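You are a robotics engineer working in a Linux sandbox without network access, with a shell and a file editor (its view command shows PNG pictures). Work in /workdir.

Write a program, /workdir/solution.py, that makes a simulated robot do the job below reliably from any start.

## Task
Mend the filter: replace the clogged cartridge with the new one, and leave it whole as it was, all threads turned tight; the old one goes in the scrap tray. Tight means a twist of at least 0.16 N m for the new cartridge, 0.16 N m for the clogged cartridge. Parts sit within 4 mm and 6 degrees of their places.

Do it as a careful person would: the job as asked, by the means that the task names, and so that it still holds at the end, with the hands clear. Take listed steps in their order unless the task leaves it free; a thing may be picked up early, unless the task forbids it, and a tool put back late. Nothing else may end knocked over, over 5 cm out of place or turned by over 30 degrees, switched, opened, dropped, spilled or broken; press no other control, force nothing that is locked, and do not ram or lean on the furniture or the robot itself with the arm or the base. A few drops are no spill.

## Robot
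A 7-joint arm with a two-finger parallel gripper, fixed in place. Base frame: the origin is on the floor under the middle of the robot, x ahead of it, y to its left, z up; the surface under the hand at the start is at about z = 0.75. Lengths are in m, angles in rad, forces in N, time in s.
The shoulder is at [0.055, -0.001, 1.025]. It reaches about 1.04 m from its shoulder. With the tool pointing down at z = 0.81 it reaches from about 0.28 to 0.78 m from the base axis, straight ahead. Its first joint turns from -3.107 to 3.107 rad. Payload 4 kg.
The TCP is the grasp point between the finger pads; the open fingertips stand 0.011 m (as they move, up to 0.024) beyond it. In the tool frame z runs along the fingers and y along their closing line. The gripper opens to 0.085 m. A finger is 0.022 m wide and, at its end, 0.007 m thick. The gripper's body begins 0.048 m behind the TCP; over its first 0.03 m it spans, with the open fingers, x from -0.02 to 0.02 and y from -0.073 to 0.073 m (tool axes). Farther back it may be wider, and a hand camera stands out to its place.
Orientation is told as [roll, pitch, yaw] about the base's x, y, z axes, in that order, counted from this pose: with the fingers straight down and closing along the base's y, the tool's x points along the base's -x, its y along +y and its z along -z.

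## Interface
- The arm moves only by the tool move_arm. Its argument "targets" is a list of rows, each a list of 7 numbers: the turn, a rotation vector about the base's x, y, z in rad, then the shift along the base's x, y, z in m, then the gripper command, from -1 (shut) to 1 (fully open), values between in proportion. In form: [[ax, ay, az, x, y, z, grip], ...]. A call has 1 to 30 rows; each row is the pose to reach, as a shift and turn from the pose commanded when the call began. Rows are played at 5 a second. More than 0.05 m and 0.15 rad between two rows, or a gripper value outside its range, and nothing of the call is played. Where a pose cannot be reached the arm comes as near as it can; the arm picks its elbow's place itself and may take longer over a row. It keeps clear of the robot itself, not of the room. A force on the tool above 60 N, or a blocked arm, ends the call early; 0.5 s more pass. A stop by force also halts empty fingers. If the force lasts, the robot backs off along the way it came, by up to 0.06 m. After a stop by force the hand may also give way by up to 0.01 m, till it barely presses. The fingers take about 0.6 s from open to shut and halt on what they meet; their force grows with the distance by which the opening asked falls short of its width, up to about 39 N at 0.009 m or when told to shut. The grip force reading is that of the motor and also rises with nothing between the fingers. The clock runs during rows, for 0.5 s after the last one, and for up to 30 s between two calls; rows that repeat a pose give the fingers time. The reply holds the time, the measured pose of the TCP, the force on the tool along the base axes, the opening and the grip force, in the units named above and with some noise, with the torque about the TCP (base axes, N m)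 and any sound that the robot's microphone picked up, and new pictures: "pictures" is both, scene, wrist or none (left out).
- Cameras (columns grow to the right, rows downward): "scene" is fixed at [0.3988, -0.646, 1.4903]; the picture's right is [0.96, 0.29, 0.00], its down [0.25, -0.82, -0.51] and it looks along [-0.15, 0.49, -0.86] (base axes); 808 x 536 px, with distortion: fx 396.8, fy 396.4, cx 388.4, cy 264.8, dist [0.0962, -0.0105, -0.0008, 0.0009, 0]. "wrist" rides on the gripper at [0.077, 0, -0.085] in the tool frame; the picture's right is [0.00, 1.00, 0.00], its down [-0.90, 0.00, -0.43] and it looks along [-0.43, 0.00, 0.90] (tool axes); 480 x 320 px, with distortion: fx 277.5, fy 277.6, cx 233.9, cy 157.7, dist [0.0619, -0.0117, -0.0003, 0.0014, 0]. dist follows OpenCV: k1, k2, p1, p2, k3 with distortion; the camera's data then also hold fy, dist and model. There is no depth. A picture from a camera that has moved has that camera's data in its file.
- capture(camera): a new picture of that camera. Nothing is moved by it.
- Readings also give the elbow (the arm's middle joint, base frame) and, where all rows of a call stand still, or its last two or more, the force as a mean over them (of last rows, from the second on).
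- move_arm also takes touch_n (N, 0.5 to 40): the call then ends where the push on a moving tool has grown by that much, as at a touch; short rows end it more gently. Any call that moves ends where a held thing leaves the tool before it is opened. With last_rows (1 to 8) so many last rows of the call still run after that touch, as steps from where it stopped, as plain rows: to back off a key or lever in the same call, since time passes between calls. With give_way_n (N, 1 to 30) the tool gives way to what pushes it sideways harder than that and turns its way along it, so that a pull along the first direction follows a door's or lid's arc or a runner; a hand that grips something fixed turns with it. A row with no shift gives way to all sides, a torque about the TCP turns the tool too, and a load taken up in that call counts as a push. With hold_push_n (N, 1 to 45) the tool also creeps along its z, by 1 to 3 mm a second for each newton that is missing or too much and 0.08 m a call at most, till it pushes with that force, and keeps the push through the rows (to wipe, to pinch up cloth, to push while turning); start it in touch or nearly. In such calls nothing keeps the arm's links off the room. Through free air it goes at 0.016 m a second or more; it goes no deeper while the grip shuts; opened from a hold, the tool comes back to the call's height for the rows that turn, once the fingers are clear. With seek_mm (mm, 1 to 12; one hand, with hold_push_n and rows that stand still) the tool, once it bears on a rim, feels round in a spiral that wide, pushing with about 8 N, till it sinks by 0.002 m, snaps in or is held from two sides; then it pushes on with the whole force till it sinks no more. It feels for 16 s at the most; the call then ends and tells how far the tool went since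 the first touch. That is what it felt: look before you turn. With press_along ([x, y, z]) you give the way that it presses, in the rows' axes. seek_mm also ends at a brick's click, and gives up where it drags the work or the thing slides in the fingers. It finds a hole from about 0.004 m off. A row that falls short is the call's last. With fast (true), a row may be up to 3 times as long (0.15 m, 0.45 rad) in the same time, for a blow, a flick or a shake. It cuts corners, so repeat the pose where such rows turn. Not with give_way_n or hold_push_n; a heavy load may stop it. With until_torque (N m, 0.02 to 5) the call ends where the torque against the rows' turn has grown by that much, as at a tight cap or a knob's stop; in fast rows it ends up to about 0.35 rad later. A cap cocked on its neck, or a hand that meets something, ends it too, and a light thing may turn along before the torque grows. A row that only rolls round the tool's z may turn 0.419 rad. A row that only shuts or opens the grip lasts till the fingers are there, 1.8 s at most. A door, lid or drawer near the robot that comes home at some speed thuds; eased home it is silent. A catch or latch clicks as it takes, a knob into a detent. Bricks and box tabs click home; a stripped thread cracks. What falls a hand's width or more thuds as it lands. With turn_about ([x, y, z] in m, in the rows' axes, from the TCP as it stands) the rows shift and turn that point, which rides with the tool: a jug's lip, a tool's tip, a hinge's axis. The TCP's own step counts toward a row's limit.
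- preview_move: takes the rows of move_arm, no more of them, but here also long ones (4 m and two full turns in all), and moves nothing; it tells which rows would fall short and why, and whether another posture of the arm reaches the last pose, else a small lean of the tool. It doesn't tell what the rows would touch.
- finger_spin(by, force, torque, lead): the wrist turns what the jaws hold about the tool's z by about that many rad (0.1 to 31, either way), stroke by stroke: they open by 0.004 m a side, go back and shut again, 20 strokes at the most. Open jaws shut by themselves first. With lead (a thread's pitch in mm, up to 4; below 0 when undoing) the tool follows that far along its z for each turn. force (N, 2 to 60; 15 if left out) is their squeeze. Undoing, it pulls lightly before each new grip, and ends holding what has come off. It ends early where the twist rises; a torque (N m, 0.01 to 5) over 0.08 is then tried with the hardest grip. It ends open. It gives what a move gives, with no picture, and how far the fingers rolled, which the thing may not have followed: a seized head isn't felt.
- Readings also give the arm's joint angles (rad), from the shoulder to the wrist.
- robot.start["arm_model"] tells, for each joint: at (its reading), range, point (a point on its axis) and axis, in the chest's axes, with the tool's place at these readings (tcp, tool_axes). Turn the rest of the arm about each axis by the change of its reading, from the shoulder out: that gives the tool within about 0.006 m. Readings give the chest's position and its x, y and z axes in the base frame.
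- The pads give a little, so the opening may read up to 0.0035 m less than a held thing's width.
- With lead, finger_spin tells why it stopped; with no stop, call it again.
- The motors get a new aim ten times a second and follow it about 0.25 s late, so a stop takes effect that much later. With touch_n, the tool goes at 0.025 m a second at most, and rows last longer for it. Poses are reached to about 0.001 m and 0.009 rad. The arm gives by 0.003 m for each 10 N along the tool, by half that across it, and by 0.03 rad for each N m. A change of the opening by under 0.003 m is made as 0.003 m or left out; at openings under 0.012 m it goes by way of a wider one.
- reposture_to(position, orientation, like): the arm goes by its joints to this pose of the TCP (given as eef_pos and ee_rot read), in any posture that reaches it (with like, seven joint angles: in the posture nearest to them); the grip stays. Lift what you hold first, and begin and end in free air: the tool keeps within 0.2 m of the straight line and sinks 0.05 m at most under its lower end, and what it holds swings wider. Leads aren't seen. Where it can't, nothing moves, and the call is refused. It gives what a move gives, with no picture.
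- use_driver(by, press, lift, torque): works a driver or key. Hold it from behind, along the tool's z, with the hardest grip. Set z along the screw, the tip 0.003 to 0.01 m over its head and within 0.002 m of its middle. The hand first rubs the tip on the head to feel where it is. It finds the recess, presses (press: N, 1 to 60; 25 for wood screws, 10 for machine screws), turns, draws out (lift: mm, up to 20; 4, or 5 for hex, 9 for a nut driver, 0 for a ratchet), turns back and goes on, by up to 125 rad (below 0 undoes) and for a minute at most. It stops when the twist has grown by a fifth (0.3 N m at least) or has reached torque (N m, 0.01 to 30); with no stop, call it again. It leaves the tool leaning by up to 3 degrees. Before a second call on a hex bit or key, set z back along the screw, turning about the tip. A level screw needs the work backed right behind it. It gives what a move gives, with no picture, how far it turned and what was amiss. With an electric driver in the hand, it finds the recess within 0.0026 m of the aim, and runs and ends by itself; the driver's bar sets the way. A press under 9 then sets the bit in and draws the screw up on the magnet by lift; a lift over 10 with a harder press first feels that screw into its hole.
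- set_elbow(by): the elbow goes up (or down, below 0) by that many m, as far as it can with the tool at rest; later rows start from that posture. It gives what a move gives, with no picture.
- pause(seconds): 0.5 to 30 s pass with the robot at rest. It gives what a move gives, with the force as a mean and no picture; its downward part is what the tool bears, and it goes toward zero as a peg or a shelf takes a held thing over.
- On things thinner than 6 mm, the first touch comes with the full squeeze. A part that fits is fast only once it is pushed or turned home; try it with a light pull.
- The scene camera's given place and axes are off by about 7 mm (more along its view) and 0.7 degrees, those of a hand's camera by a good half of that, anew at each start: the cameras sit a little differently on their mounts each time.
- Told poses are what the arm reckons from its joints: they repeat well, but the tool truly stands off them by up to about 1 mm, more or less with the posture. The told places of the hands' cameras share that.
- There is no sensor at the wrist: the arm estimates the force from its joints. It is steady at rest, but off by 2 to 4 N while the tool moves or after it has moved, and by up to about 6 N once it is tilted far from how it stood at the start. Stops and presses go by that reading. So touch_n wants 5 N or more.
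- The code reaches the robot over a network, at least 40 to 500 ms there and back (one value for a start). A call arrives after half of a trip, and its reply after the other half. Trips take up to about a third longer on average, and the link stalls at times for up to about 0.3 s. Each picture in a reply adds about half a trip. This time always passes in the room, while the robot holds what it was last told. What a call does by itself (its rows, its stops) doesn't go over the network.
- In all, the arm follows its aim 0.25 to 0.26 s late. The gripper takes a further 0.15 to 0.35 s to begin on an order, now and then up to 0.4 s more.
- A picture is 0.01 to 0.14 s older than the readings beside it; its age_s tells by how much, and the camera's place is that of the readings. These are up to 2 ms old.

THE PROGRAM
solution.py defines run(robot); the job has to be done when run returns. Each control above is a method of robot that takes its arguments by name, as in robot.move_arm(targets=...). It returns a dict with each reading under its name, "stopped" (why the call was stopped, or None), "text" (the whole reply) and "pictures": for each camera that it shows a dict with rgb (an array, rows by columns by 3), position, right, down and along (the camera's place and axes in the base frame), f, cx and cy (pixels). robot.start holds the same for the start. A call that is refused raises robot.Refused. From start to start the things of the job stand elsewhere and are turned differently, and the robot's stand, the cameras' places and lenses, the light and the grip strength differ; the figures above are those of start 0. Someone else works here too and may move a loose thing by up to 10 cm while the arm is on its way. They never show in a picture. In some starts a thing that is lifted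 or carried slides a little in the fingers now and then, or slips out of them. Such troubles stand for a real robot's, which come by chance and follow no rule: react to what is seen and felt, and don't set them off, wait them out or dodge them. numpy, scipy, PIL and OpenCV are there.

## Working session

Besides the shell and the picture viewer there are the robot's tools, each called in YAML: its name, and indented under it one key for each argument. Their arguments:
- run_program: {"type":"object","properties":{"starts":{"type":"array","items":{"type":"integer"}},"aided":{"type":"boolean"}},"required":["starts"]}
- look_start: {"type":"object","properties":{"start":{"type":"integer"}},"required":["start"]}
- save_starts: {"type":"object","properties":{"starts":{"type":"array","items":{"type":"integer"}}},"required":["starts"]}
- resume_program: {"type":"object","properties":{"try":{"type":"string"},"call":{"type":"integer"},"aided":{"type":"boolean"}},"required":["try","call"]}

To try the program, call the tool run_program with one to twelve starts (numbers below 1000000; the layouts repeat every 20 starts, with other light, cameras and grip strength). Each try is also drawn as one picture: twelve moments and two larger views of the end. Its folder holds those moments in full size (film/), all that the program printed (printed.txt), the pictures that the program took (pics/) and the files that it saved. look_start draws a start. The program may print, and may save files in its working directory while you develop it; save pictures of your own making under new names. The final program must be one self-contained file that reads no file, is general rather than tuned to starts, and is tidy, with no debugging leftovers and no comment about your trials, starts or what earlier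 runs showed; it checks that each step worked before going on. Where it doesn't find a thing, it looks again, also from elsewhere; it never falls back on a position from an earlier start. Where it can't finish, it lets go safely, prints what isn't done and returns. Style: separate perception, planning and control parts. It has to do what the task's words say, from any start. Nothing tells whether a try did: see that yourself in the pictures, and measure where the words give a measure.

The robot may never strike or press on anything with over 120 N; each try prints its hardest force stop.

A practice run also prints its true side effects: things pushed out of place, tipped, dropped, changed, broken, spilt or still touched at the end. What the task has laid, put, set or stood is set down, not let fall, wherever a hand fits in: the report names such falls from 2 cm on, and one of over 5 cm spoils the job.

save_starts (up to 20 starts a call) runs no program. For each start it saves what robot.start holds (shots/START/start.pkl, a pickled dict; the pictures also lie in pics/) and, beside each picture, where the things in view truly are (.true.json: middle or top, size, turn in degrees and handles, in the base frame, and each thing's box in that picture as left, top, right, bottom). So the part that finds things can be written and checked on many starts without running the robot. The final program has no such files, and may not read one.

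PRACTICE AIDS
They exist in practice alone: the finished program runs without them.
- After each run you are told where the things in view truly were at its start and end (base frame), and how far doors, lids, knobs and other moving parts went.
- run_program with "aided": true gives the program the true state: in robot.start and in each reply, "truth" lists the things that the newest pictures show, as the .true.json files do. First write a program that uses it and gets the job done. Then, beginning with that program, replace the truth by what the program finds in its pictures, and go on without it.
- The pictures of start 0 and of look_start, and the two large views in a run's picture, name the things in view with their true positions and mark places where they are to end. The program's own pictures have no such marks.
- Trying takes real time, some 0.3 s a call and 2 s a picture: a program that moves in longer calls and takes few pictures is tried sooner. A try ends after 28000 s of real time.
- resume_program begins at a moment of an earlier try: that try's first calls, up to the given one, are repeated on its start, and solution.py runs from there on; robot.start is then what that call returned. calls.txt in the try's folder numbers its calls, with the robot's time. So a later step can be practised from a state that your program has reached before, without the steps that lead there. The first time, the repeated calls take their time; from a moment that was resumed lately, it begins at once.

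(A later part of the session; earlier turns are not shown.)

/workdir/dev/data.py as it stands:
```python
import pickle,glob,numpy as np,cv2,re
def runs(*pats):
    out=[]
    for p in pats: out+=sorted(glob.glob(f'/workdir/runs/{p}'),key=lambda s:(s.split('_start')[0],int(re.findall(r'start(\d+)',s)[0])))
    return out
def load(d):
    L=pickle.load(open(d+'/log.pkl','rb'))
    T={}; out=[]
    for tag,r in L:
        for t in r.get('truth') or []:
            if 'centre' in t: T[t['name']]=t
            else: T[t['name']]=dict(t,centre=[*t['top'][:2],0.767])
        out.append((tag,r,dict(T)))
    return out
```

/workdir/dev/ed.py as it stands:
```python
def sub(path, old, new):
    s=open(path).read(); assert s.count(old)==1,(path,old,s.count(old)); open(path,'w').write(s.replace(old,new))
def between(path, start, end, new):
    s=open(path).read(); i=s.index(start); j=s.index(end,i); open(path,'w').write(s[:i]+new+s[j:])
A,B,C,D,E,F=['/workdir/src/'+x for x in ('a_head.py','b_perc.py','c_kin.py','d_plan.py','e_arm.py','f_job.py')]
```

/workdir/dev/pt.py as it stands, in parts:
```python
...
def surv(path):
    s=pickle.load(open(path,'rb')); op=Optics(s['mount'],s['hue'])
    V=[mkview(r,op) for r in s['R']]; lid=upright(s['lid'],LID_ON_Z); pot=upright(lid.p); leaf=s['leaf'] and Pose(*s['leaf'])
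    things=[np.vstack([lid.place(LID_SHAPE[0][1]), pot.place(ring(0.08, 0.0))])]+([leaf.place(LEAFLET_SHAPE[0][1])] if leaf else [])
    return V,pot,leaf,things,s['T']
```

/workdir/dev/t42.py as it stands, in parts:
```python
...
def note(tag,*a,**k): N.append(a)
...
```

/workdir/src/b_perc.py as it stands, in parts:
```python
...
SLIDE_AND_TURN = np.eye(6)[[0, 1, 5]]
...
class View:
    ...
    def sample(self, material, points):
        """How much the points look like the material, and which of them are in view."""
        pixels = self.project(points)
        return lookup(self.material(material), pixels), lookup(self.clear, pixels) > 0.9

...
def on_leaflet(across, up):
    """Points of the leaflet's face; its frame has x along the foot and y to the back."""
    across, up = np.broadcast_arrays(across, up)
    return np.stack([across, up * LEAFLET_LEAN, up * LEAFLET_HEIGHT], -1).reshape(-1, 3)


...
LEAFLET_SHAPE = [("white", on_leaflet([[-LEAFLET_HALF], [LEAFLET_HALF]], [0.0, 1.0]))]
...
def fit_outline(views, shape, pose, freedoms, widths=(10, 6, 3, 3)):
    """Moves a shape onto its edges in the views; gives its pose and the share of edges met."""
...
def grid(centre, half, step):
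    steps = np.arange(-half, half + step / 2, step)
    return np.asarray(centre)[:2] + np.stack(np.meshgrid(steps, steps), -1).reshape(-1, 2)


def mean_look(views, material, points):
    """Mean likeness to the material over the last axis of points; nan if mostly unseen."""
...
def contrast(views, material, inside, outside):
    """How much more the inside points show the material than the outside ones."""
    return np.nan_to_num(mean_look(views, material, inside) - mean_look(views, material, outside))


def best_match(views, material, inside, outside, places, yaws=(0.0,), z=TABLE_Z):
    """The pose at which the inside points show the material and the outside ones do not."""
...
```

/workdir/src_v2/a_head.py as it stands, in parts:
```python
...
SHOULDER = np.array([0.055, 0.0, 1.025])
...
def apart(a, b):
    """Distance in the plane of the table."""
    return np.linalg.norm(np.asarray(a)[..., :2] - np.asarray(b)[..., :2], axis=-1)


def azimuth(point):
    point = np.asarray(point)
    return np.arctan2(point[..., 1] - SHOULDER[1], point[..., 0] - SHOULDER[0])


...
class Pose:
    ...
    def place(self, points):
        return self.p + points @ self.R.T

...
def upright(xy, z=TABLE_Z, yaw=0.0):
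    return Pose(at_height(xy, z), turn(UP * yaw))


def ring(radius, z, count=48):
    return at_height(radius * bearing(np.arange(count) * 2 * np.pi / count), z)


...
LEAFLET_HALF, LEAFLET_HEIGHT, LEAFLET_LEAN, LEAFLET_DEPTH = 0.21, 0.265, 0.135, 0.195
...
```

```bash
cd /workdir; cat > dev/t45.py <<'E'
exec(open('/workdir/dev/pt.py').read())
V,pot,leaf,things,T=surv('dev/surv/033_start235.pkl'); V=V[:4]
across, up = np.linspace(-0.19, 0.19, 9), np.linspace(0.05, 0.6, 5)
sides = np.array([[-1.0], [1.0]])
inside = np.vstack([on_leaflet(across, 0.03), on_leaflet(sides * (LEAFLET_HALF - 0.01), up)])
outside = np.vstack([on_leaflet(across, 0.0) - [0.0, 0.02, 0.0], on_leaflet(sides * (LEAFLET_HALF + 0.02), up)])
np.set_printoptions(precision=2)
true=upright([0.455,-0.559],yaw=np.radians(-136))
print(mean_look(V,'white',true.place(inside)),mean_look(V,'white',true.place(outside)),mean_look(V,'white',true.place(ring(0.02,0,8))))
places=grid(pot.p,0.5,0.015); near=places[apart(places,true.p)<0.016]
for p in near:
    print(p*1e3,[round(float(contrast(V,'white',upright(p,yaw=y).place(inside),upright(p,yaw=y).place(outside))),2) for y in azimuth(pot.p)-np.pi/2+np.radians([15,20,25,30,35])])
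print(np.degrees(azimuth(pot.p))-90)
bad=upright([-.092,-.455],yaw=np.radians(144))
print(mean_look(V,'white',bad.place(inside)),mean_look(V,'white',bad.place(outside)),[v.sample('white',bad.place(inside))[1].sum() for v in V])
E
python dev/t45.py
```

```text
0.7859299468994141 0.01140906997755462 0.057377559798104424
[ 443.16 -560.16] [0.3, 0.35, 0.57, 0.41, 0.03]
[ 458.16 -560.16] [0.36, 0.75, 0.59, 0.09, -0.05]
[ 458.16 -545.16] [0.38, 0.29, 0.23, -0.04, -0.16]
-157.3231329664252
0.6601359503609794 0.07652267387935094 [np.int64(13), np.int64(3), np.int64(1), np.int64(11)]
```

```bash
cd /workdir; cat > /tmp/e.py <<'E'
exec(open('/workdir/dev/ed.py').read())
between(B,'''    places = grid(pot.p, 0.5, 0.015)
    places = places[mean_look(views, "white"''','''def likeness''','''    places = grid(pot.p, 0.45, 0.015)
    places = places[apart(places, SHOULDER) > apart(pot.p, SHOULDER) - 0.1]
    yaws = azimuth(pot.p) - np.pi / 2 + np.radians(np.arange(-75, 76, 5))
    guess, score = best_match(views, "white", inside, outside, places, yaws)
    if score < 0.3:
        return None
    leaflet, support = fit_outline(views, LEAFLET_SHAPE, guess, SLIDE_AND_TURN)
    note('leaflet', support)
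    return leaflet if support > 0.35 else guess


''')
E
python /tmp/e.py; time python dev/t44.py; grep -n "def find_leaflet" -A20 src/b_perc.py
```

```text
('044_start257', 0.67, [0.4], (array([ 197., -426.]), -165), array([1.1, 1. , 0.9]))
('043_start257', 0.68, [0.44], (array([ 197., -429.]), -164), array([1.1, 1. , 0.9]))
('028_start217', 0.69, [0.68], (array([ 661., -247.]), -89), array([1., 1., 1.]))
('033_start237', 0.71, [0.39], (array([ 196., -424.]), -166), array([1.1, 1. , 0.9]))

('033_start237', 0.71, [0.39], (array([ 196., -424.]), -166), array([1.1, 1. , 0.9]))
('044_start257', 0.67, [0.4], (array([ 197., -426.]), -165), array([1.1, 1. , 0.9]))
('043_start257', 0.68, [0.44], (array([ 197., -429.]), -164), array([1.1, 1. , 0.9]))
('011_start8', 0.81, [0.49], (array([ -55., -346.]), 152), array([1.1, 1. , 1. ]))
('010_start8', 0.81, [0.52], (array([ -55., -346.]), 152), array([1.1, 1. , 1. ]))
('026_start208', 0.83, [0.52], (array([ -55., -346.]), 153), array([1.1, 1. , 1. ]))
off 010_start8 [-494.   211.5  279. ]
off 011_start8 [-494.   211.5  279. ]
off 026_start208 [-494.   211.5  280. ]
off 033_start237 [-465.  -176.5  -77. ]
off 043_start257 [-464.  -181.5  -75. ]
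off 044_start257 [-464.  -178.5  -76. ]
419:def find_leaflet(views, pot):
420-    """The leaflet on its stand, which the arm has to keep clear of, or None."""
421-    across, up = np.linspace(-0.19, 0.19, 9), np.linspace(0.05, 0.6, 5)
422-    sides = np.array([[-1.0], [1.0]])
423-    inside = np.vstack([on_leaflet(across, 0.03), on_leaflet(sides * (LEAFLET_HALF - 0.01), up)])
424-    outside = np.vstack([on_leaflet(across, 0.0) - [0.0, 0.02, 0.0],
425-                         on_leaflet(sides * (LEAFLET_HALF + 0.02), up)])
426-    places = grid(pot.p, 0.45, 0.015)
427-    places = places[apart(places, SHOULDER) > apart(pot.p, SHOULDER) - 0.1]
428-    yaws = azimuth(pot.p) - np.pi / 2 + np.radians(np.arange(-75, 76, 5))
429-    guess, score = best_match(views, "white", inside, outside, places, yaws)
430-    if score < 0.3:
431-        return None
432-    leaflet, support = fit_outline(views, LEAFLET_SHAPE, guess, SLIDE_AND_TURN)
433-    note('leaflet', support)
434-    return leaflet if support > 0.35 else guess
435-
436-
437-def likeness(views, shape, pose):
438-    """How well the pieces' materials fill the shape's silhouette and end at it."""
439-    scores = []
real	1m12.969s
user	2m22.396s
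sys	0m1.488s
```

```bash
cd /workdir && grep -n "def find_leaflet" -A 60 src/b_perc.py && cat dev/t44.py && grep -n "def find_tray" -A 50 src/b_perc.py
```

```text
419:def find_leaflet(views, pot):
420-    """The leaflet on its stand, which the arm has to keep clear of, or None."""
421-    across, up = np.linspace(-0.19, 0.19, 9), np.linspace(0.05, 0.6, 5)
422-    sides = np.array([[-1.0], [1.0]])
423-    inside = np.vstack([on_leaflet(across, 0.03), on_leaflet(sides * (LEAFLET_HALF - 0.01), up)])
424-    outside = np.vstack([on_leaflet(across, 0.0) - [0.0, 0.02, 0.0],
425-                         on_leaflet(sides * (LEAFLET_HALF + 0.02), up)])
426-    places = grid(pot.p, 0.45, 0.015)
427-    places = places[apart(places, SHOULDER) > apart(pot.p, SHOULDER) - 0.1]
428-    yaws = azimuth(pot.p) - np.pi / 2 + np.radians(np.arange(-75, 76, 5))
429-    guess, score = best_match(views, "white", inside, outside, places, yaws)
430-    if score < 0.3:
431-        return None
432-    leaflet, support = fit_outline(views, LEAFLET_SHAPE, guess, SLIDE_AND_TURN)
433-    note('leaflet', support)
434-    return leaflet if support > 0.35 else guess
435-
436-
437-def likeness(views, shape, pose):
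438-    """How well the pieces' materials fill the shape's silhouette and end at it."""
439-    scores = []
440-    for view in views:
441-        masks = [cv2.fillConvexPoly(np.zeros(view.clear.shape, np.uint8),
442-                                    view.hull(pose.place(corners)), 1) for _, corners in shape]
443-        whole = np.max(masks, axis=0)
444-        size = int(np.sqrt(whole.sum()) / 6) * 2 + 3
445-        around = (cv2.dilate(whole, np.ones((size, size), np.uint8)) > whole) & (view.clear > 0)
446-        own = [(mask > np.sum(masks, axis=0) - mask) & (view.clear > 0) for mask in masks]
447-        if min(mask.sum() for mask in own) >= 8 and around.any():
448-            scores.append(np.mean([view.material(name)[mask].mean()
449-                                   - 0.5 * view.material(name)[around].mean()
450-                                   for (name, _), mask in zip(shape, own)]))
451-    return float(np.mean(scores)) if scores else 0.0
452-
453-
454-def blue_spots(view):
455-    count, _, stats, centres = cv2.connectedComponentsWithStats(
456-        ((view.material("blue") > 0.5) & (view.clear > 0)).astype(np.uint8))
457-    return [centres[i] for i in range(1, count) if stats[i, cv2.CC_STAT_AREA] >= 8]
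458-
459-
460-def guess_cartridge(view, shape, spot, tilt, floor):
461-    """The likeliest cartridge of this tilt on the floor whose cap shows at the spot."""
462-    leant = turn([0.0, tilt, 0.0])
463-    foot_z = floor - min((corners @ leant.T)[:, 2].min() for _, corners in shape)
464-    towards = view.camera().p - view.on_level(spot, floor + 0.02)
465-    guesses = []
466-    for yaw in np.radians(np.arange(0, 360, 15)) if tilt else [0.0]:
467-        R = turn(UP * yaw) @ leant
468-        axis = R[:, 2]
469-        seen = axis * CAP_LENGTH / 2 + 0.018 * unit(towards - (towards @ axis) * axis)
470-        pose = Pose(view.on_level(spot, foot_z + seen[2]) - seen, R)
471-        guesses.append((likeness([view], shape, pose), pose))
472-    return max(guesses, key=lambda guess: guess[0])
473-
474-
475-def guess_standing(views, material, allowed, count=5):
476-    """Likely places of a standing cartridge whose cap is hidden under it or in the shade."""
477-    top = CARTRIDGE_LENGTH - 0.01
478-    inside = np.vstack([ring(0.016, top, 8), np.outer([0.04, 0.06, 0.08, top], UP)])
479-    places = at_height(grid(views[0].camera().p, 0.6, 0.006), TABLE_Z)
exec(open('/workdir/dev/pt.py').read())
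import glob, multiprocessing as mp
cv2.setNumThreads(1)
bm=best_match
def one(f):
    global best_match,note
    N=[]
    def best_match(*a,**k):
        r=bm(*a,**k); N.append(r); return r
    S=[]
    note=lambda tag,*a,**k: S.append(round(a[0],2))
    V,pot,leaf,things,T=surv(f); l=find_leaflet(V[:4],pot)
    return f[9:-4],round(N[0][1],2),S,l and (np.round(l.p[:2]*1e3),round(np.degrees(np.arctan2(l.R[1,0],l.R[0,0])))),np.round(V[0].optics.balance,2)
with mp.Pool() as p: R=p.map(one,sorted(glob.glob('dev/surv/*.pkl')))
for r in sorted(R,key=lambda r:r[1])[:4]: print(r)
print()
for r in sorted(R,key=lambda r:max(r[2],default=0))[:6]: print(r)
import collections
G=collections.defaultdict(list)
for r in R:
    if r[3]: G[int(r[0].split('start')[1])%20].append((r[0],*r[3][0],r[3][1]))
for k,g in G.items():
    a=np.array([x[1:] for x in g]); m=np.median(a,0)
    for x,e in zip(g,a-m):
        if np.hypot(*e[:2])>15 or abs(e[2])>4: print('off',x[0],e)
V,pot,leaf,things,T=surv('dev/surv/033_start235.pkl')
tile([draw(v,[]) for v in V[:4]]+[cv2.cvtColor((v.material('white')*255).astype('u1'),cv2.COLOR_GRAY2BGR) for v in V[:4]],4)
cv2.imwrite('dev/a.png',cv2.resize(cv2.imread('dev/a.png'),None,fx=0.7,fy=0.7))
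395:def find_tray(views, layout):
396-    """The scrap tray, or None; it may hide a corner of the table and so lie off its outline."""
397-    steps, yaws = (-1, -0.5, 0, 0.5, 1), np.radians(range(0, 180, 10))
398-    inside = np.vstack([rectangle(TRAY_HALF - margin, TRAY_HEIGHT, steps)
399-                        for margin in (0.012, 0.035)])
400-    outside = rectangle(TRAY_HALF + 0.012, TRAY_HEIGHT, steps)
401-    places = grid(layout.pot.p, 0.55, 0.012)
402-    places = places[(table_margin(layout.table, places) > -0.06)
403-                    & (replace(layout, tray=None, new=None, old=None).floor_gap(places) > 0.04)]
404-    places = places[mean_look(views, "grey", at_height(places, TABLE_Z)[:, None] + inside) > 0.4]
405-    guesses = [layout.tray] if layout.tray else []
406-    for _ in range(3):
407-        guess, score = best_match(views, "grey", inside, outside, places, yaws)
408-        if score > 0.25:
409-            guesses += [guess, guess.compose(upright([0.0, 0.0], 0.0, np.pi / 2))]
410-            places = places[apart(places, guess.p) > 0.04]
411-        tray, support = best_fit(views, TRAY_SHAPE, guesses, SLIDE_AND_TURN, (16, 10, 6, 3, 3))
412-        note('tray', support, tray=tray)
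413-        if support > 0.65:
414-            return tray
415-        guesses = []
416-    return None
417-
418-
419-def find_leaflet(views, pot):
420-    """The leaflet on its stand, which the arm has to keep clear of, or None."""
421-    across, up = np.linspace(-0.19, 0.19, 9), np.linspace(0.05, 0.6, 5)
422-    sides = np.array([[-1.0], [1.0]])
423-    inside = np.vstack([on_leaflet(across, 0.03), on_leaflet(sides * (LEAFLET_HALF - 0.01), up)])
424-    outside = np.vstack([on_leaflet(across, 0.0) - [0.0, 0.02, 0.0],
425-                         on_leaflet(sides * (LEAFLET_HALF + 0.02), up)])
426-    places = grid(pot.p, 0.45, 0.015)
427-    places = places[apart(places, SHOULDER) > apart(pot.p, SHOULDER) - 0.1]
428-    yaws = azimuth(pot.p) - np.pi / 2 + np.radians(np.arange(-75, 76, 5))
429-    guess, score = best_match(views, "white", inside, outside, places, yaws)
430-    if score < 0.3:
431-        return None
432-    leaflet, support = fit_outline(views, LEAFLET_SHAPE, guess, SLIDE_AND_TURN)
433-    note('leaflet', support)
434-    return leaflet if support > 0.35 else guess
435-
436-
437-def likeness(views, shape, pose):
438-    """How well the pieces' materials fill the shape's silhouette and end at it."""
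439-    scores = []
440-    for view in views:
441-        masks = [cv2.fillConvexPoly(np.zeros(view.clear.shape, np.uint8),
442-                                    view.hull(pose.place(corners)), 1) for _, corners in shape]
443-        whole = np.max(masks, axis=0)
444-        size = int(np.sqrt(whole.sum()) / 6) * 2 + 3
445-        around = (cv2.dilate(whole, np.ones((size, size), np.uint8)) > whole) & (view.clear > 0)
```

```bash
cd /workdir && sed -n 1,394p src/b_perc.py
```

```text
# =============================================================================
# Perception
# =============================================================================

SLIDE = np.eye(6)[[0, 1]]               # freedoms of a round thing on the table
SLIDE_AND_TURN = np.eye(6)[[0, 1, 5]]
SHIFT, FREE = np.eye(6)[:3], np.eye(6)
# Scores of a cartridge's fit, 2 at the most; less is asked where it was seen before.
CONFIRMING_FIT, LEAST_FIT, SURE_FIT = 0.7, 0.9, 1.3
MOUNT_SPREAD = np.array([0.003] * 3 + [0.006] * 3)
CLAY_COLOUR, CLAY_HUE = np.array([1.96, 1.0, 0.587]), 18.0


def ramp(value, low, high):
    return np.clip((value - low) / (high - low), 0.0, 1.0)


def lookup(image, pixels):
    """Interpolated image values at an array of pixel positions of any shape."""
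    flat = pixels.reshape(-1, 2).astype(np.float32)
    padded = np.concatenate([flat, np.zeros((-len(flat) % 512 + 512, 2), np.float32)])
    values = cv2.remap(image, padded.reshape(-1, 512, 2), None, cv2.INTER_LINEAR,
                       borderMode=cv2.BORDER_REPLICATE)
    return values.reshape(len(padded), -1)[:len(flat)].reshape(pixels.shape[:-1] + image.shape[2:])


@dataclass
class Optics:
    """What has been learnt about a camera: its mounting error and its colour balance."""
    mount: np.ndarray
    balance: tuple = (1.0, 1.0, 1.0)


class View:
    """One picture with its camera's geometry and its maps of materials."""

    def __init__(self, picture, optics, tool=None, opening=MAX_OPENING):
        self.optics, self.tool = optics, tool
        self.rgb = cv2.GaussianBlur(np.asarray(picture["rgb"], np.float32) / 255, (0, 0), 0.7)
        self.told = Pose(np.asarray(picture["position"], float),
                         np.array([picture[k] for k in ("right", "down", "along")], float).T)
        self.focal = np.array([picture["f"], picture.get("fy", picture["f"])], float)
        self.centre = np.array([picture["cx"], picture["cy"]], float)
        self.dist = np.asarray(picture.get("dist", np.zeros(5)), float)
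        self.clear = np.zeros(self.rgb.shape[:2], np.float32)
        self.clear[2:-2, 2:-2] = 1.0
        self._maps = {}
        if tool is not None:
            self._hide_fingers(opening)

    def _hide_fingers(self, opening):
        tip = fingertip_depth(opening) + 0.003
        for side in (-1, 1):
            for half, inner, outer, back, front in ((0.014, -0.002, 0.014, -0.03, tip),
                                                    (0.021, 0.002, 0.045, -0.05, tip - 0.036)):
                self.hide(self.tool.place(np.array(
                    [[x, side * (opening / 2 + y), z]
                     for x in (-half, half) for y in (inner, outer) for z in (back, front)])))

    def hide(self, points):
        """Disregards what lies behind the convex body with these corners."""
        cv2.fillConvexPoly(self.clear, self.hull(points), 0.0)

    def part(self, points, within):
        """The view of only what is within, or without, the outline of a convex body."""
        view = copy(self)
        mask = cv2.fillConvexPoly(np.zeros_like(self.clear), self.hull(points), 1.0)
        view.clear = self.clear * (mask if within else 1 - mask)
        return view

    def hull(self, points):
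        """The outline in the picture of those points that lie before the camera."""
        ahead = points[self.camera().inverse().place(points)[:, 2] > 0.005]
        pixels = np.clip(self.project(ahead), -4000, 4000) if len(ahead) else np.full((1, 2), -4000)
        return cv2.convexHull(np.round(pixels).astype(np.int32))

    def camera(self, mount=None):
        mount = self.optics.mount if mount is None else mount
        return self.told.compose(Pose(mount[:3], turn(mount[3:])))

    def project(self, points, mount=None):
        camera = self.camera(mount)
        local = (points - camera.p) @ camera.R
        flat = local[..., :2] / np.maximum(local[..., 2:], 1e-3)
        x, y = flat[..., 0], flat[..., 1]
        k1, k2, p1, p2, k3 = self.dist
        r2 = np.minimum(x * x + y * y, 4.0)
        radial = 1 + r2 * (k1 + r2 * (k2 + r2 * k3))
        bent = np.stack([x * radial + 2 * p1 * x * y + p2 * (r2 + 2 * x * x),
                         y * radial + 2 * p2 * x * y + p1 * (r2 + 2 * y * y)], -1)
        return bent * self.focal + self.centre

    def on_level(self, pixel, z):
        """The point at height z that a pixel shows."""
        bent = (np.asarray(pixel, float) - self.centre) / self.focal
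        flat = cv2.undistortPoints(bent.reshape(1, 1, 2), np.eye(3), self.dist).ravel()
        camera = self.camera()
        ray = camera.R @ np.append(flat, 1.0)
        return camera.p + ray * (z - camera.p[2]) / min(ray[2], -1e-3)

    def sample(self, material, points):
        """How much the points look like the material, and which of them are in view."""
        pixels = self.project(points)
        return lookup(self.material(material), pixels), lookup(self.clear, pixels) > 0.9

    def material(self, name):
        key = (name, self.optics.balance)
        if key not in self._maps:
            self._maps[key] = self._classify(name).astype(np.float32)
        return self._maps[key]

    def _classify(self, name):
        rgb = self.rgb * np.float32(self.optics.balance)
        hue, saturation, value = cv2.split(cv2.cvtColor(rgb, cv2.COLOR_RGB2HSV))
        hue, light = (hue + 180) % 360 - 180, np.percentile(value, 90)
        yellowish = ramp(hue, CLAY_HUE + 2.5, CLAY_HUE + 6.5)
        pale = ramp(saturation * value / (value + 0.1), 0.42, 0.16)
        if name == "clay":
            return ramp(hue, 5, 10) * (1 - yellowish) * ramp(saturation, 0.4, 0.55)
        if name == "smooth clay":
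            shade = np.log(value + 0.1)
            slope = np.hypot(*np.gradient(cv2.GaussianBlur(shade, (0, 0), 1.0)))
            return self.material("clay") * ramp(slope, 0.025, 0.008)
        if name == "wood":
            return yellowish * ramp(hue, 54, 46) * saturation * np.sqrt(value / light)
        if name == "blue":
            red, _, blue = cv2.split(np.minimum(rgb, min(self.optics.balance)))   # glare is white
            return ramp((blue - red) / (blue + red + 0.1), -0.03, 0.12)
        if name == "grey":
            return pale
        if name == "white":
            return pale * ramp(value / light, 0.3, 0.7)
        if name == "brown":
            return ramp(hue, CLAY_HUE + 1, CLAY_HUE + 6) * ramp(saturation, 0.3, 0.45)
        if name == "dark brown":
            return self.material("brown") * ramp(value / light, 0.95, 0.55)
        raise ValueError(name)


# A shape is a list of convex pieces, each a material and the piece's corner points.
# A piece with no material is not sought; it only blots out the edges that meet it.
def cartridge_shape(material):
    arc = np.linspace(0, np.pi / 2, 5)
    rounded = [ring(BODY_RADIUS - 0.013 * (1 - np.cos(a)),
                    CARTRIDGE_LENGTH - 0.013 * (1 - np.sin(a)), 32) for a in arc]
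    return [("blue", np.vstack([ring(CAP_RADIUS, z, 32) for z in (0.0, CAP_LENGTH)])),
            (material, np.vstack([ring(BODY_RADIUS, CAP_LENGTH, 32), *rounded]))]


def rectangle(half, z, steps=(-1, 1)):
    return np.array([[half[0] * a, half[1] * b, z] for a in steps for b in steps
                     if max(abs(a), abs(b)) == 1])


def on_leaflet(across, up):
    """Points of the leaflet's face; its frame has x along the foot and y to the back."""
    across, up = np.broadcast_arrays(across, up)
    return np.stack([across, up * LEAFLET_LEAN, up * LEAFLET_HEIGHT], -1).reshape(-1, 3)


NEW, OLD = "white", "brown"
MATERIALS = {"new": NEW, "old": OLD}
POT_WALL = np.vstack([ring(POT_RADIUS - 0.003, z) for z in (0.02, POT_HEIGHT - 0.01)])
POT_SHAPE = [("clay", ring(POT_RADIUS, POT_HEIGHT, 96)), (None, POT_WALL)]
LID_SHAPE = [("clay", np.vstack([ring(POT_RADIUS, z, 96) for z in (LID_PLUG, LID_EDGE)]))]
LID_ON_SHAPE = LID_SHAPE + [(None, POT_WALL - UP * (LID_ON_Z - TABLE_Z))]
STUD_SHAPE = [("white", np.vstack([ring(STUD_RADIUS, z, 24) for z in (SEAT_HEIGHT, STUD_HEIGHT)]))]
TRAY_SHAPE = [("grey", np.vstack([rectangle(TRAY_HALF - 0.013, TRAY_HEIGHT) + point
                                  for point in ring(0.011, 0.0, 16)]))]
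LEAFLET_SHAPE = [("white", on_leaflet([[-LEAFLET_HALF], [LEAFLET_HALF]], [0.0, 1.0]))]


def outline(view, corners, spacing=3.0):
    """Points along the silhouette of a convex piece, and their outward pixel normals."""
    pixels = view.project(corners)
    order = cv2.convexHull(pixels.astype(np.float32), returnPoints=False).ravel()
    order = np.append(order, order[0])
    sides = np.diff(pixels[order], axis=0)
    run = np.append(0.0, np.cumsum(np.linalg.norm(sides, axis=1)))
    marks = np.linspace(0, run[-1], int(np.clip(run[-1] / spacing, 24, 240)), endpoint=False)
    side = np.searchsorted(run, marks, side="right") - 1
    share = ((marks - run[side]) / (run[side + 1] - run[side]))[:, None]
    points = corners[order[side]] * (1 - share) + corners[order[side + 1]] * share
    normals = unit(sides[side] @ np.array([[0.0, -1.0], [1.0, 0.0]]))
    outward = ((pixels[order[side]] - pixels[order].mean(0)) * normals).sum(1)
    return points, normals * np.sign(outward)[:, None]


def find_edges(view, shape, pose, width):
    """Seeks the shape's outline in the picture, up to width pixels from where it is expected.

    Gives points of the shape, their normals, the edge pixels and the edges' strengths.
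    """
    found = []
    offsets = np.arange(-width - 3.0, width + 3.1, 0.5)
    for material, corners in shape:
        if material is None:
            continue
        points, normals = outline(view, pose.place(corners))
        pixels = view.project(points)
        usable = lookup(view.clear, pixels) > 0.9
        for _, other in shape:
            if other is not corners:
                hull = view.hull(pose.place(other))
                usable &= [cv2.pointPolygonTest(hull, tuple(map(float, q)), True) < -0.5
                           for q in pixels]
        points, normals, pixels = points[usable], normals[usable], pixels[usable]
        if not len(points):
            continue
        lines = pixels[:, None] + offsets[None, :, None] * normals[:, None]
        colour, kind = lookup(view.rgb, lines), lookup(view.material(material), lines)
        inner, outer = colour[:, 3:-9], colour[:, 9:-3]
        step = np.linalg.norm(inner - outer, axis=-1) / (0.15 + (inner + outer).mean(-1) / 2)
        step *= lookup(view.clear, lines)[:, 6:-6] > 0.9
        score = step * (0.1 + kind[:, :-12]) * (1.1 - 0.8 * kind[:, 12:])
        score *= 1 - 0.5 * (offsets[6:-6] / width) ** 2
        best = score.argmax(1)
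        near = np.abs(np.arange(step.shape[1]) - best[:, None]) <= 4
        peak = np.maximum(step - 0.75 * (step * near).max(1, keepdims=True), 0) * near + 1e-9
        edge = (peak * offsets[6:-6]).sum(1) / peak.sum(1)
        found.append((pose.inverse().place(points), normals, pixels + edge[:, None] * normals,
                      ramp(score.max(1), 0.01, 0.12)))
    if not found:
        return np.zeros((0, 3)), np.zeros((0, 2)), np.zeros((0, 2)), np.zeros(0)
    return [np.concatenate(column) for column in zip(*found)]


def misfit(view, edges, pose, mount=None):
    points, normals, pixels, _ = edges
    return ((view.project(pose.place(points), mount) - pixels) * normals).sum(1)


def fit_outline(views, shape, pose, freedoms, widths=(10, 6, 3, 3)):
    """Moves a shape onto its edges in the views; gives its pose and the share of edges met."""
    for width in widths:
        edges = [find_edges(view, shape, pose, width) for view in views]
        strength = np.concatenate([e[3] for e in edges])
        if len(strength) < 15:
            return pose, 0.0

        def errors(amounts, start=pose, edges=edges):
            trial = start.moved(amounts @ freedoms)
            return np.concatenate([misfit(v, e, trial) for v, e in zip(views, edges)])

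        amounts = least_squares(lambda a: np.append(errors(a) * strength, 20 * a),
                                np.zeros(len(freedoms)), loss="cauchy", f_scale=width / 5,
                                x_scale=0.01, max_nfev=30).x
        support = np.mean((np.abs(errors(amounts)) < 1.5) & (strength > 0.3))
        pose = pose.moved(amounts @ freedoms)
    return pose, float(support)


def grid(centre, half, step):
    steps = np.arange(-half, half + step / 2, step)
    return np.asarray(centre)[:2] + np.stack(np.meshgrid(steps, steps), -1).reshape(-1, 2)


def mean_look(views, material, points):
    """Mean likeness to the material over the last axis of points; nan if mostly unseen."""
    total = count = 0.0
    for view in views:
        values, seen = view.sample(material, points)
        total, count = total + (values * seen).sum(-1), count + seen.sum(-1)
    return np.where(count >= 0.5 * points.shape[-2], total / np.maximum(count, 1), np.nan)


def contrast(views, material, inside, outside):
    """How much more the inside points show the material than the outside ones."""
    return np.nan_to_num(mean_look(views, material, inside) - mean_look(views, material, outside))


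def best_match(views, material, inside, outside, places, yaws=(0.0,), z=TABLE_Z):
    """The pose at which the inside points show the material and the outside ones do not."""
    best, best_score = None, 0.0
    origins = at_height(places, z)[:, None]
    for yaw in yaws if len(places) else ():
        axes = turn(UP * yaw).T
        score = contrast(views, material, origins + inside @ axes, origins + outside @ axes)
        if score.max() > best_score:
            best, best_score = upright(places[score.argmax()], z, yaw), float(score.max())
    return best, best_score


def guess_disc(views, z, near, within):
    """Rough place of a clay disc as wide as the pot whose top edge is at height z."""
    places = grid(near, within, 0.012)
    places = places[apart(places, SHOULDER) < 0.85]
    inside = np.vstack([ring(r, 0.0, 12) for r in (0.045, 0.083)])
    return best_match(views, "clay", inside, ring(0.112, 0.0, 24), places, z=z)


def best_fit(views, shape, guesses, freedoms, widths):
    fits = [fit_outline(views, shape, guess, freedoms, widths) for guess in guesses]
    return max(fits, key=lambda fit: fit[1], default=(None, 0.0))


def find_round(views, shape, z, near, within, least=0.55, freedoms=SLIDE):
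    """The lid or the open pot with its foot at height z, or None."""
    top, guesses = z + shape[0][1][:, 2].max(), [upright(near, z)]
    guess, score = guess_disc(views, top, near, within)
    if score > 0.3:
        closer, _ = best_match(views, "clay", ring(POT_RADIUS - 0.005, 0.0),
                               ring(POT_RADIUS + 0.006, 0.0), grid(guess.p, 0.033, 0.003), z=top)
        guesses.append(upright((closer or guess).p, z))
    pose, support = best_fit(views, shape, guesses, freedoms, (6, 4, 3))
    note('round', support, **{'pot' if shape is POT_SHAPE else 'lid': pose})
    return pose if support > least else None


def looks_covered(view, pot):
    """Whether clay is seen all along the line where a cartridge would stand in the pot."""
    heights = np.linspace(SEAT_HEIGHT, SEAT_HEIGHT + CARTRIDGE_LENGTH, 8)
    clay = mean_look([view], "clay", pot.place(np.array([ring(0.008, z, 8) for z in heights])))
    note('covered', np.sort(clay))
    return np.sort(np.nan_to_num(clay))[0] > 0.4


def guess_lid(views, pot):
    """Rough poses of the lid: flat on the table, flat on the pot, and leaning on the pot."""
    inside = np.vstack([ring(r, LID_EDGE, 16) for r in (0.06, 0.075, 0.088)])
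    edge = ring(POT_RADIUS, LID_EDGE)
    guesses = []
    for z, within in ((TABLE_Z, 0.5), (RIM_Z - LID_PLUG / 2, POT_RADIUS)):
        places = grid(pot.p, within, 0.005)
        places = places[mean_look(views, "clay", at_height(places, z)[:, None] + inside[::6]) > 0.6]
        guesses.append(best_match(views, "smooth clay", inside, edge, places, z=z)[0])
    leaning = []
    for tilt in np.radians(np.arange(48, 76, 4)):
        R = turn([0.0, tilt, 0.0])
        low = np.array([POT_RADIUS + POT_HEIGHT / np.tan(tilt), 0.0, 0.0])
        lid = Pose(low - POT_RADIUS * R[:, 0], R)
        spun, score = best_match(views, "smooth clay", lid.place(inside), lid.place(edge),
                                 pot.p[None], np.radians(np.arange(0, 360, 3)))
        leaning.append((score, spun and spun.compose(lid)))
    guesses.append(max(leaning, key=lambda guess: guess[0])[1])
    return [guess for guess in guesses if guess]


def find_lid(views, pot, prior=None):
    """The lid, however it lies, or None; with a prior it is sought near that alone."""
    fits, widths = [], (10, 6, 4, 3, 3)
    for guess in [prior] if prior else guess_lid(views, pot):
        options = [(FREE, 0.0), (SHIFT, 0.08), (SLIDE, 0.12)]
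        for freedoms, bonus in options if stands(guess) else options[:1]:
            pose, support = fit_outline(views, LID_SHAPE, guess, freedoms, widths)
            face = mean_look(views, "smooth clay", pose.place(ring(0.07, LID_EDGE + 0.005)))
            rim = apart(pose.p, pot.p) < 0.015 and not looks_covered(views[0], pot)
            if face > 0.5 and not rim:
                fits.append((support + bonus, pose))
    score, pose = max(fits, key=lambda fit: fit[0], default=(0.0, None))
    note('lid', *[f[0] for f in fits], lid=pose)
    return pose if score > 0.6 else None


def find_stud(views, near, within):
    """The pot's pose as given by its bare stud on the washer, or None."""
    washer = ring(WASHER_RADIUS - 0.004, SEAT_HEIGHT, 12)
    guess, score = best_match(views, "grey", washer, ring(WASHER_RADIUS + 0.011, SEAT_HEIGHT, 12),
                              grid(near, within, 0.003))
    if score < 0.4:
        return None
    pot, support = fit_outline(views, STUD_SHAPE, guess, SLIDE, (6, 4, 3, 3))
    tip = contrast(views, "white", pot.place(ring(STUD_RADIUS / 2, STUD_HEIGHT, 8)),
                   pot.place(washer))
    note('stud', score, support, tip, pot=pot)
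    return pot if support > 0.6 and tip > 0.2 else None


def calibrate(views, lid):
    """Learns the hand camera's colour balance and mounting error from views of the lid."""
    optics, colours = views[0].optics, []
    for view in views:
        pixels = view.project(lid.place(ring(0.07, LID_EDGE)))
        colours.append(lookup(view.rgb, pixels)[lookup(view.clear, pixels) > 0.9] + 1e-3)
    colours = np.vstack(colours)
    optics.balance = tuple(map(float, CLAY_COLOUR / np.median(colours / colours[:, 1:2], axis=0)))
    for width in (14, 6, 3):
        edges = [find_edges(view, LID_ON_SHAPE, lid, width) for view in views]

        def errors(x, start=lid, edges=edges):
            trial = start.moved(x[6:] @ SLIDE)
            return np.concatenate([misfit(v, e, trial, x[:6]) * e[3] for v, e in zip(views, edges)])

        def robust(x, scale=width / 5, errors=errors):
            error = errors(x)
            return np.append(error / np.sqrt(1 + (error / scale) ** 2), 2 * x[:6] / MOUNT_SPREAD)

        x = least_squares(robust, np.append(optics.mount, [0.0, 0.0]), x_scale=0.003).x
        support = np.mean((np.abs(errors(x)) < 1.0) & (np.concatenate([e[3] for e in edges]) > 0.3))
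        optics.mount, lid = x[:6], lid.moved(x[6:] @ SLIDE)
    return lid, float(support)
```

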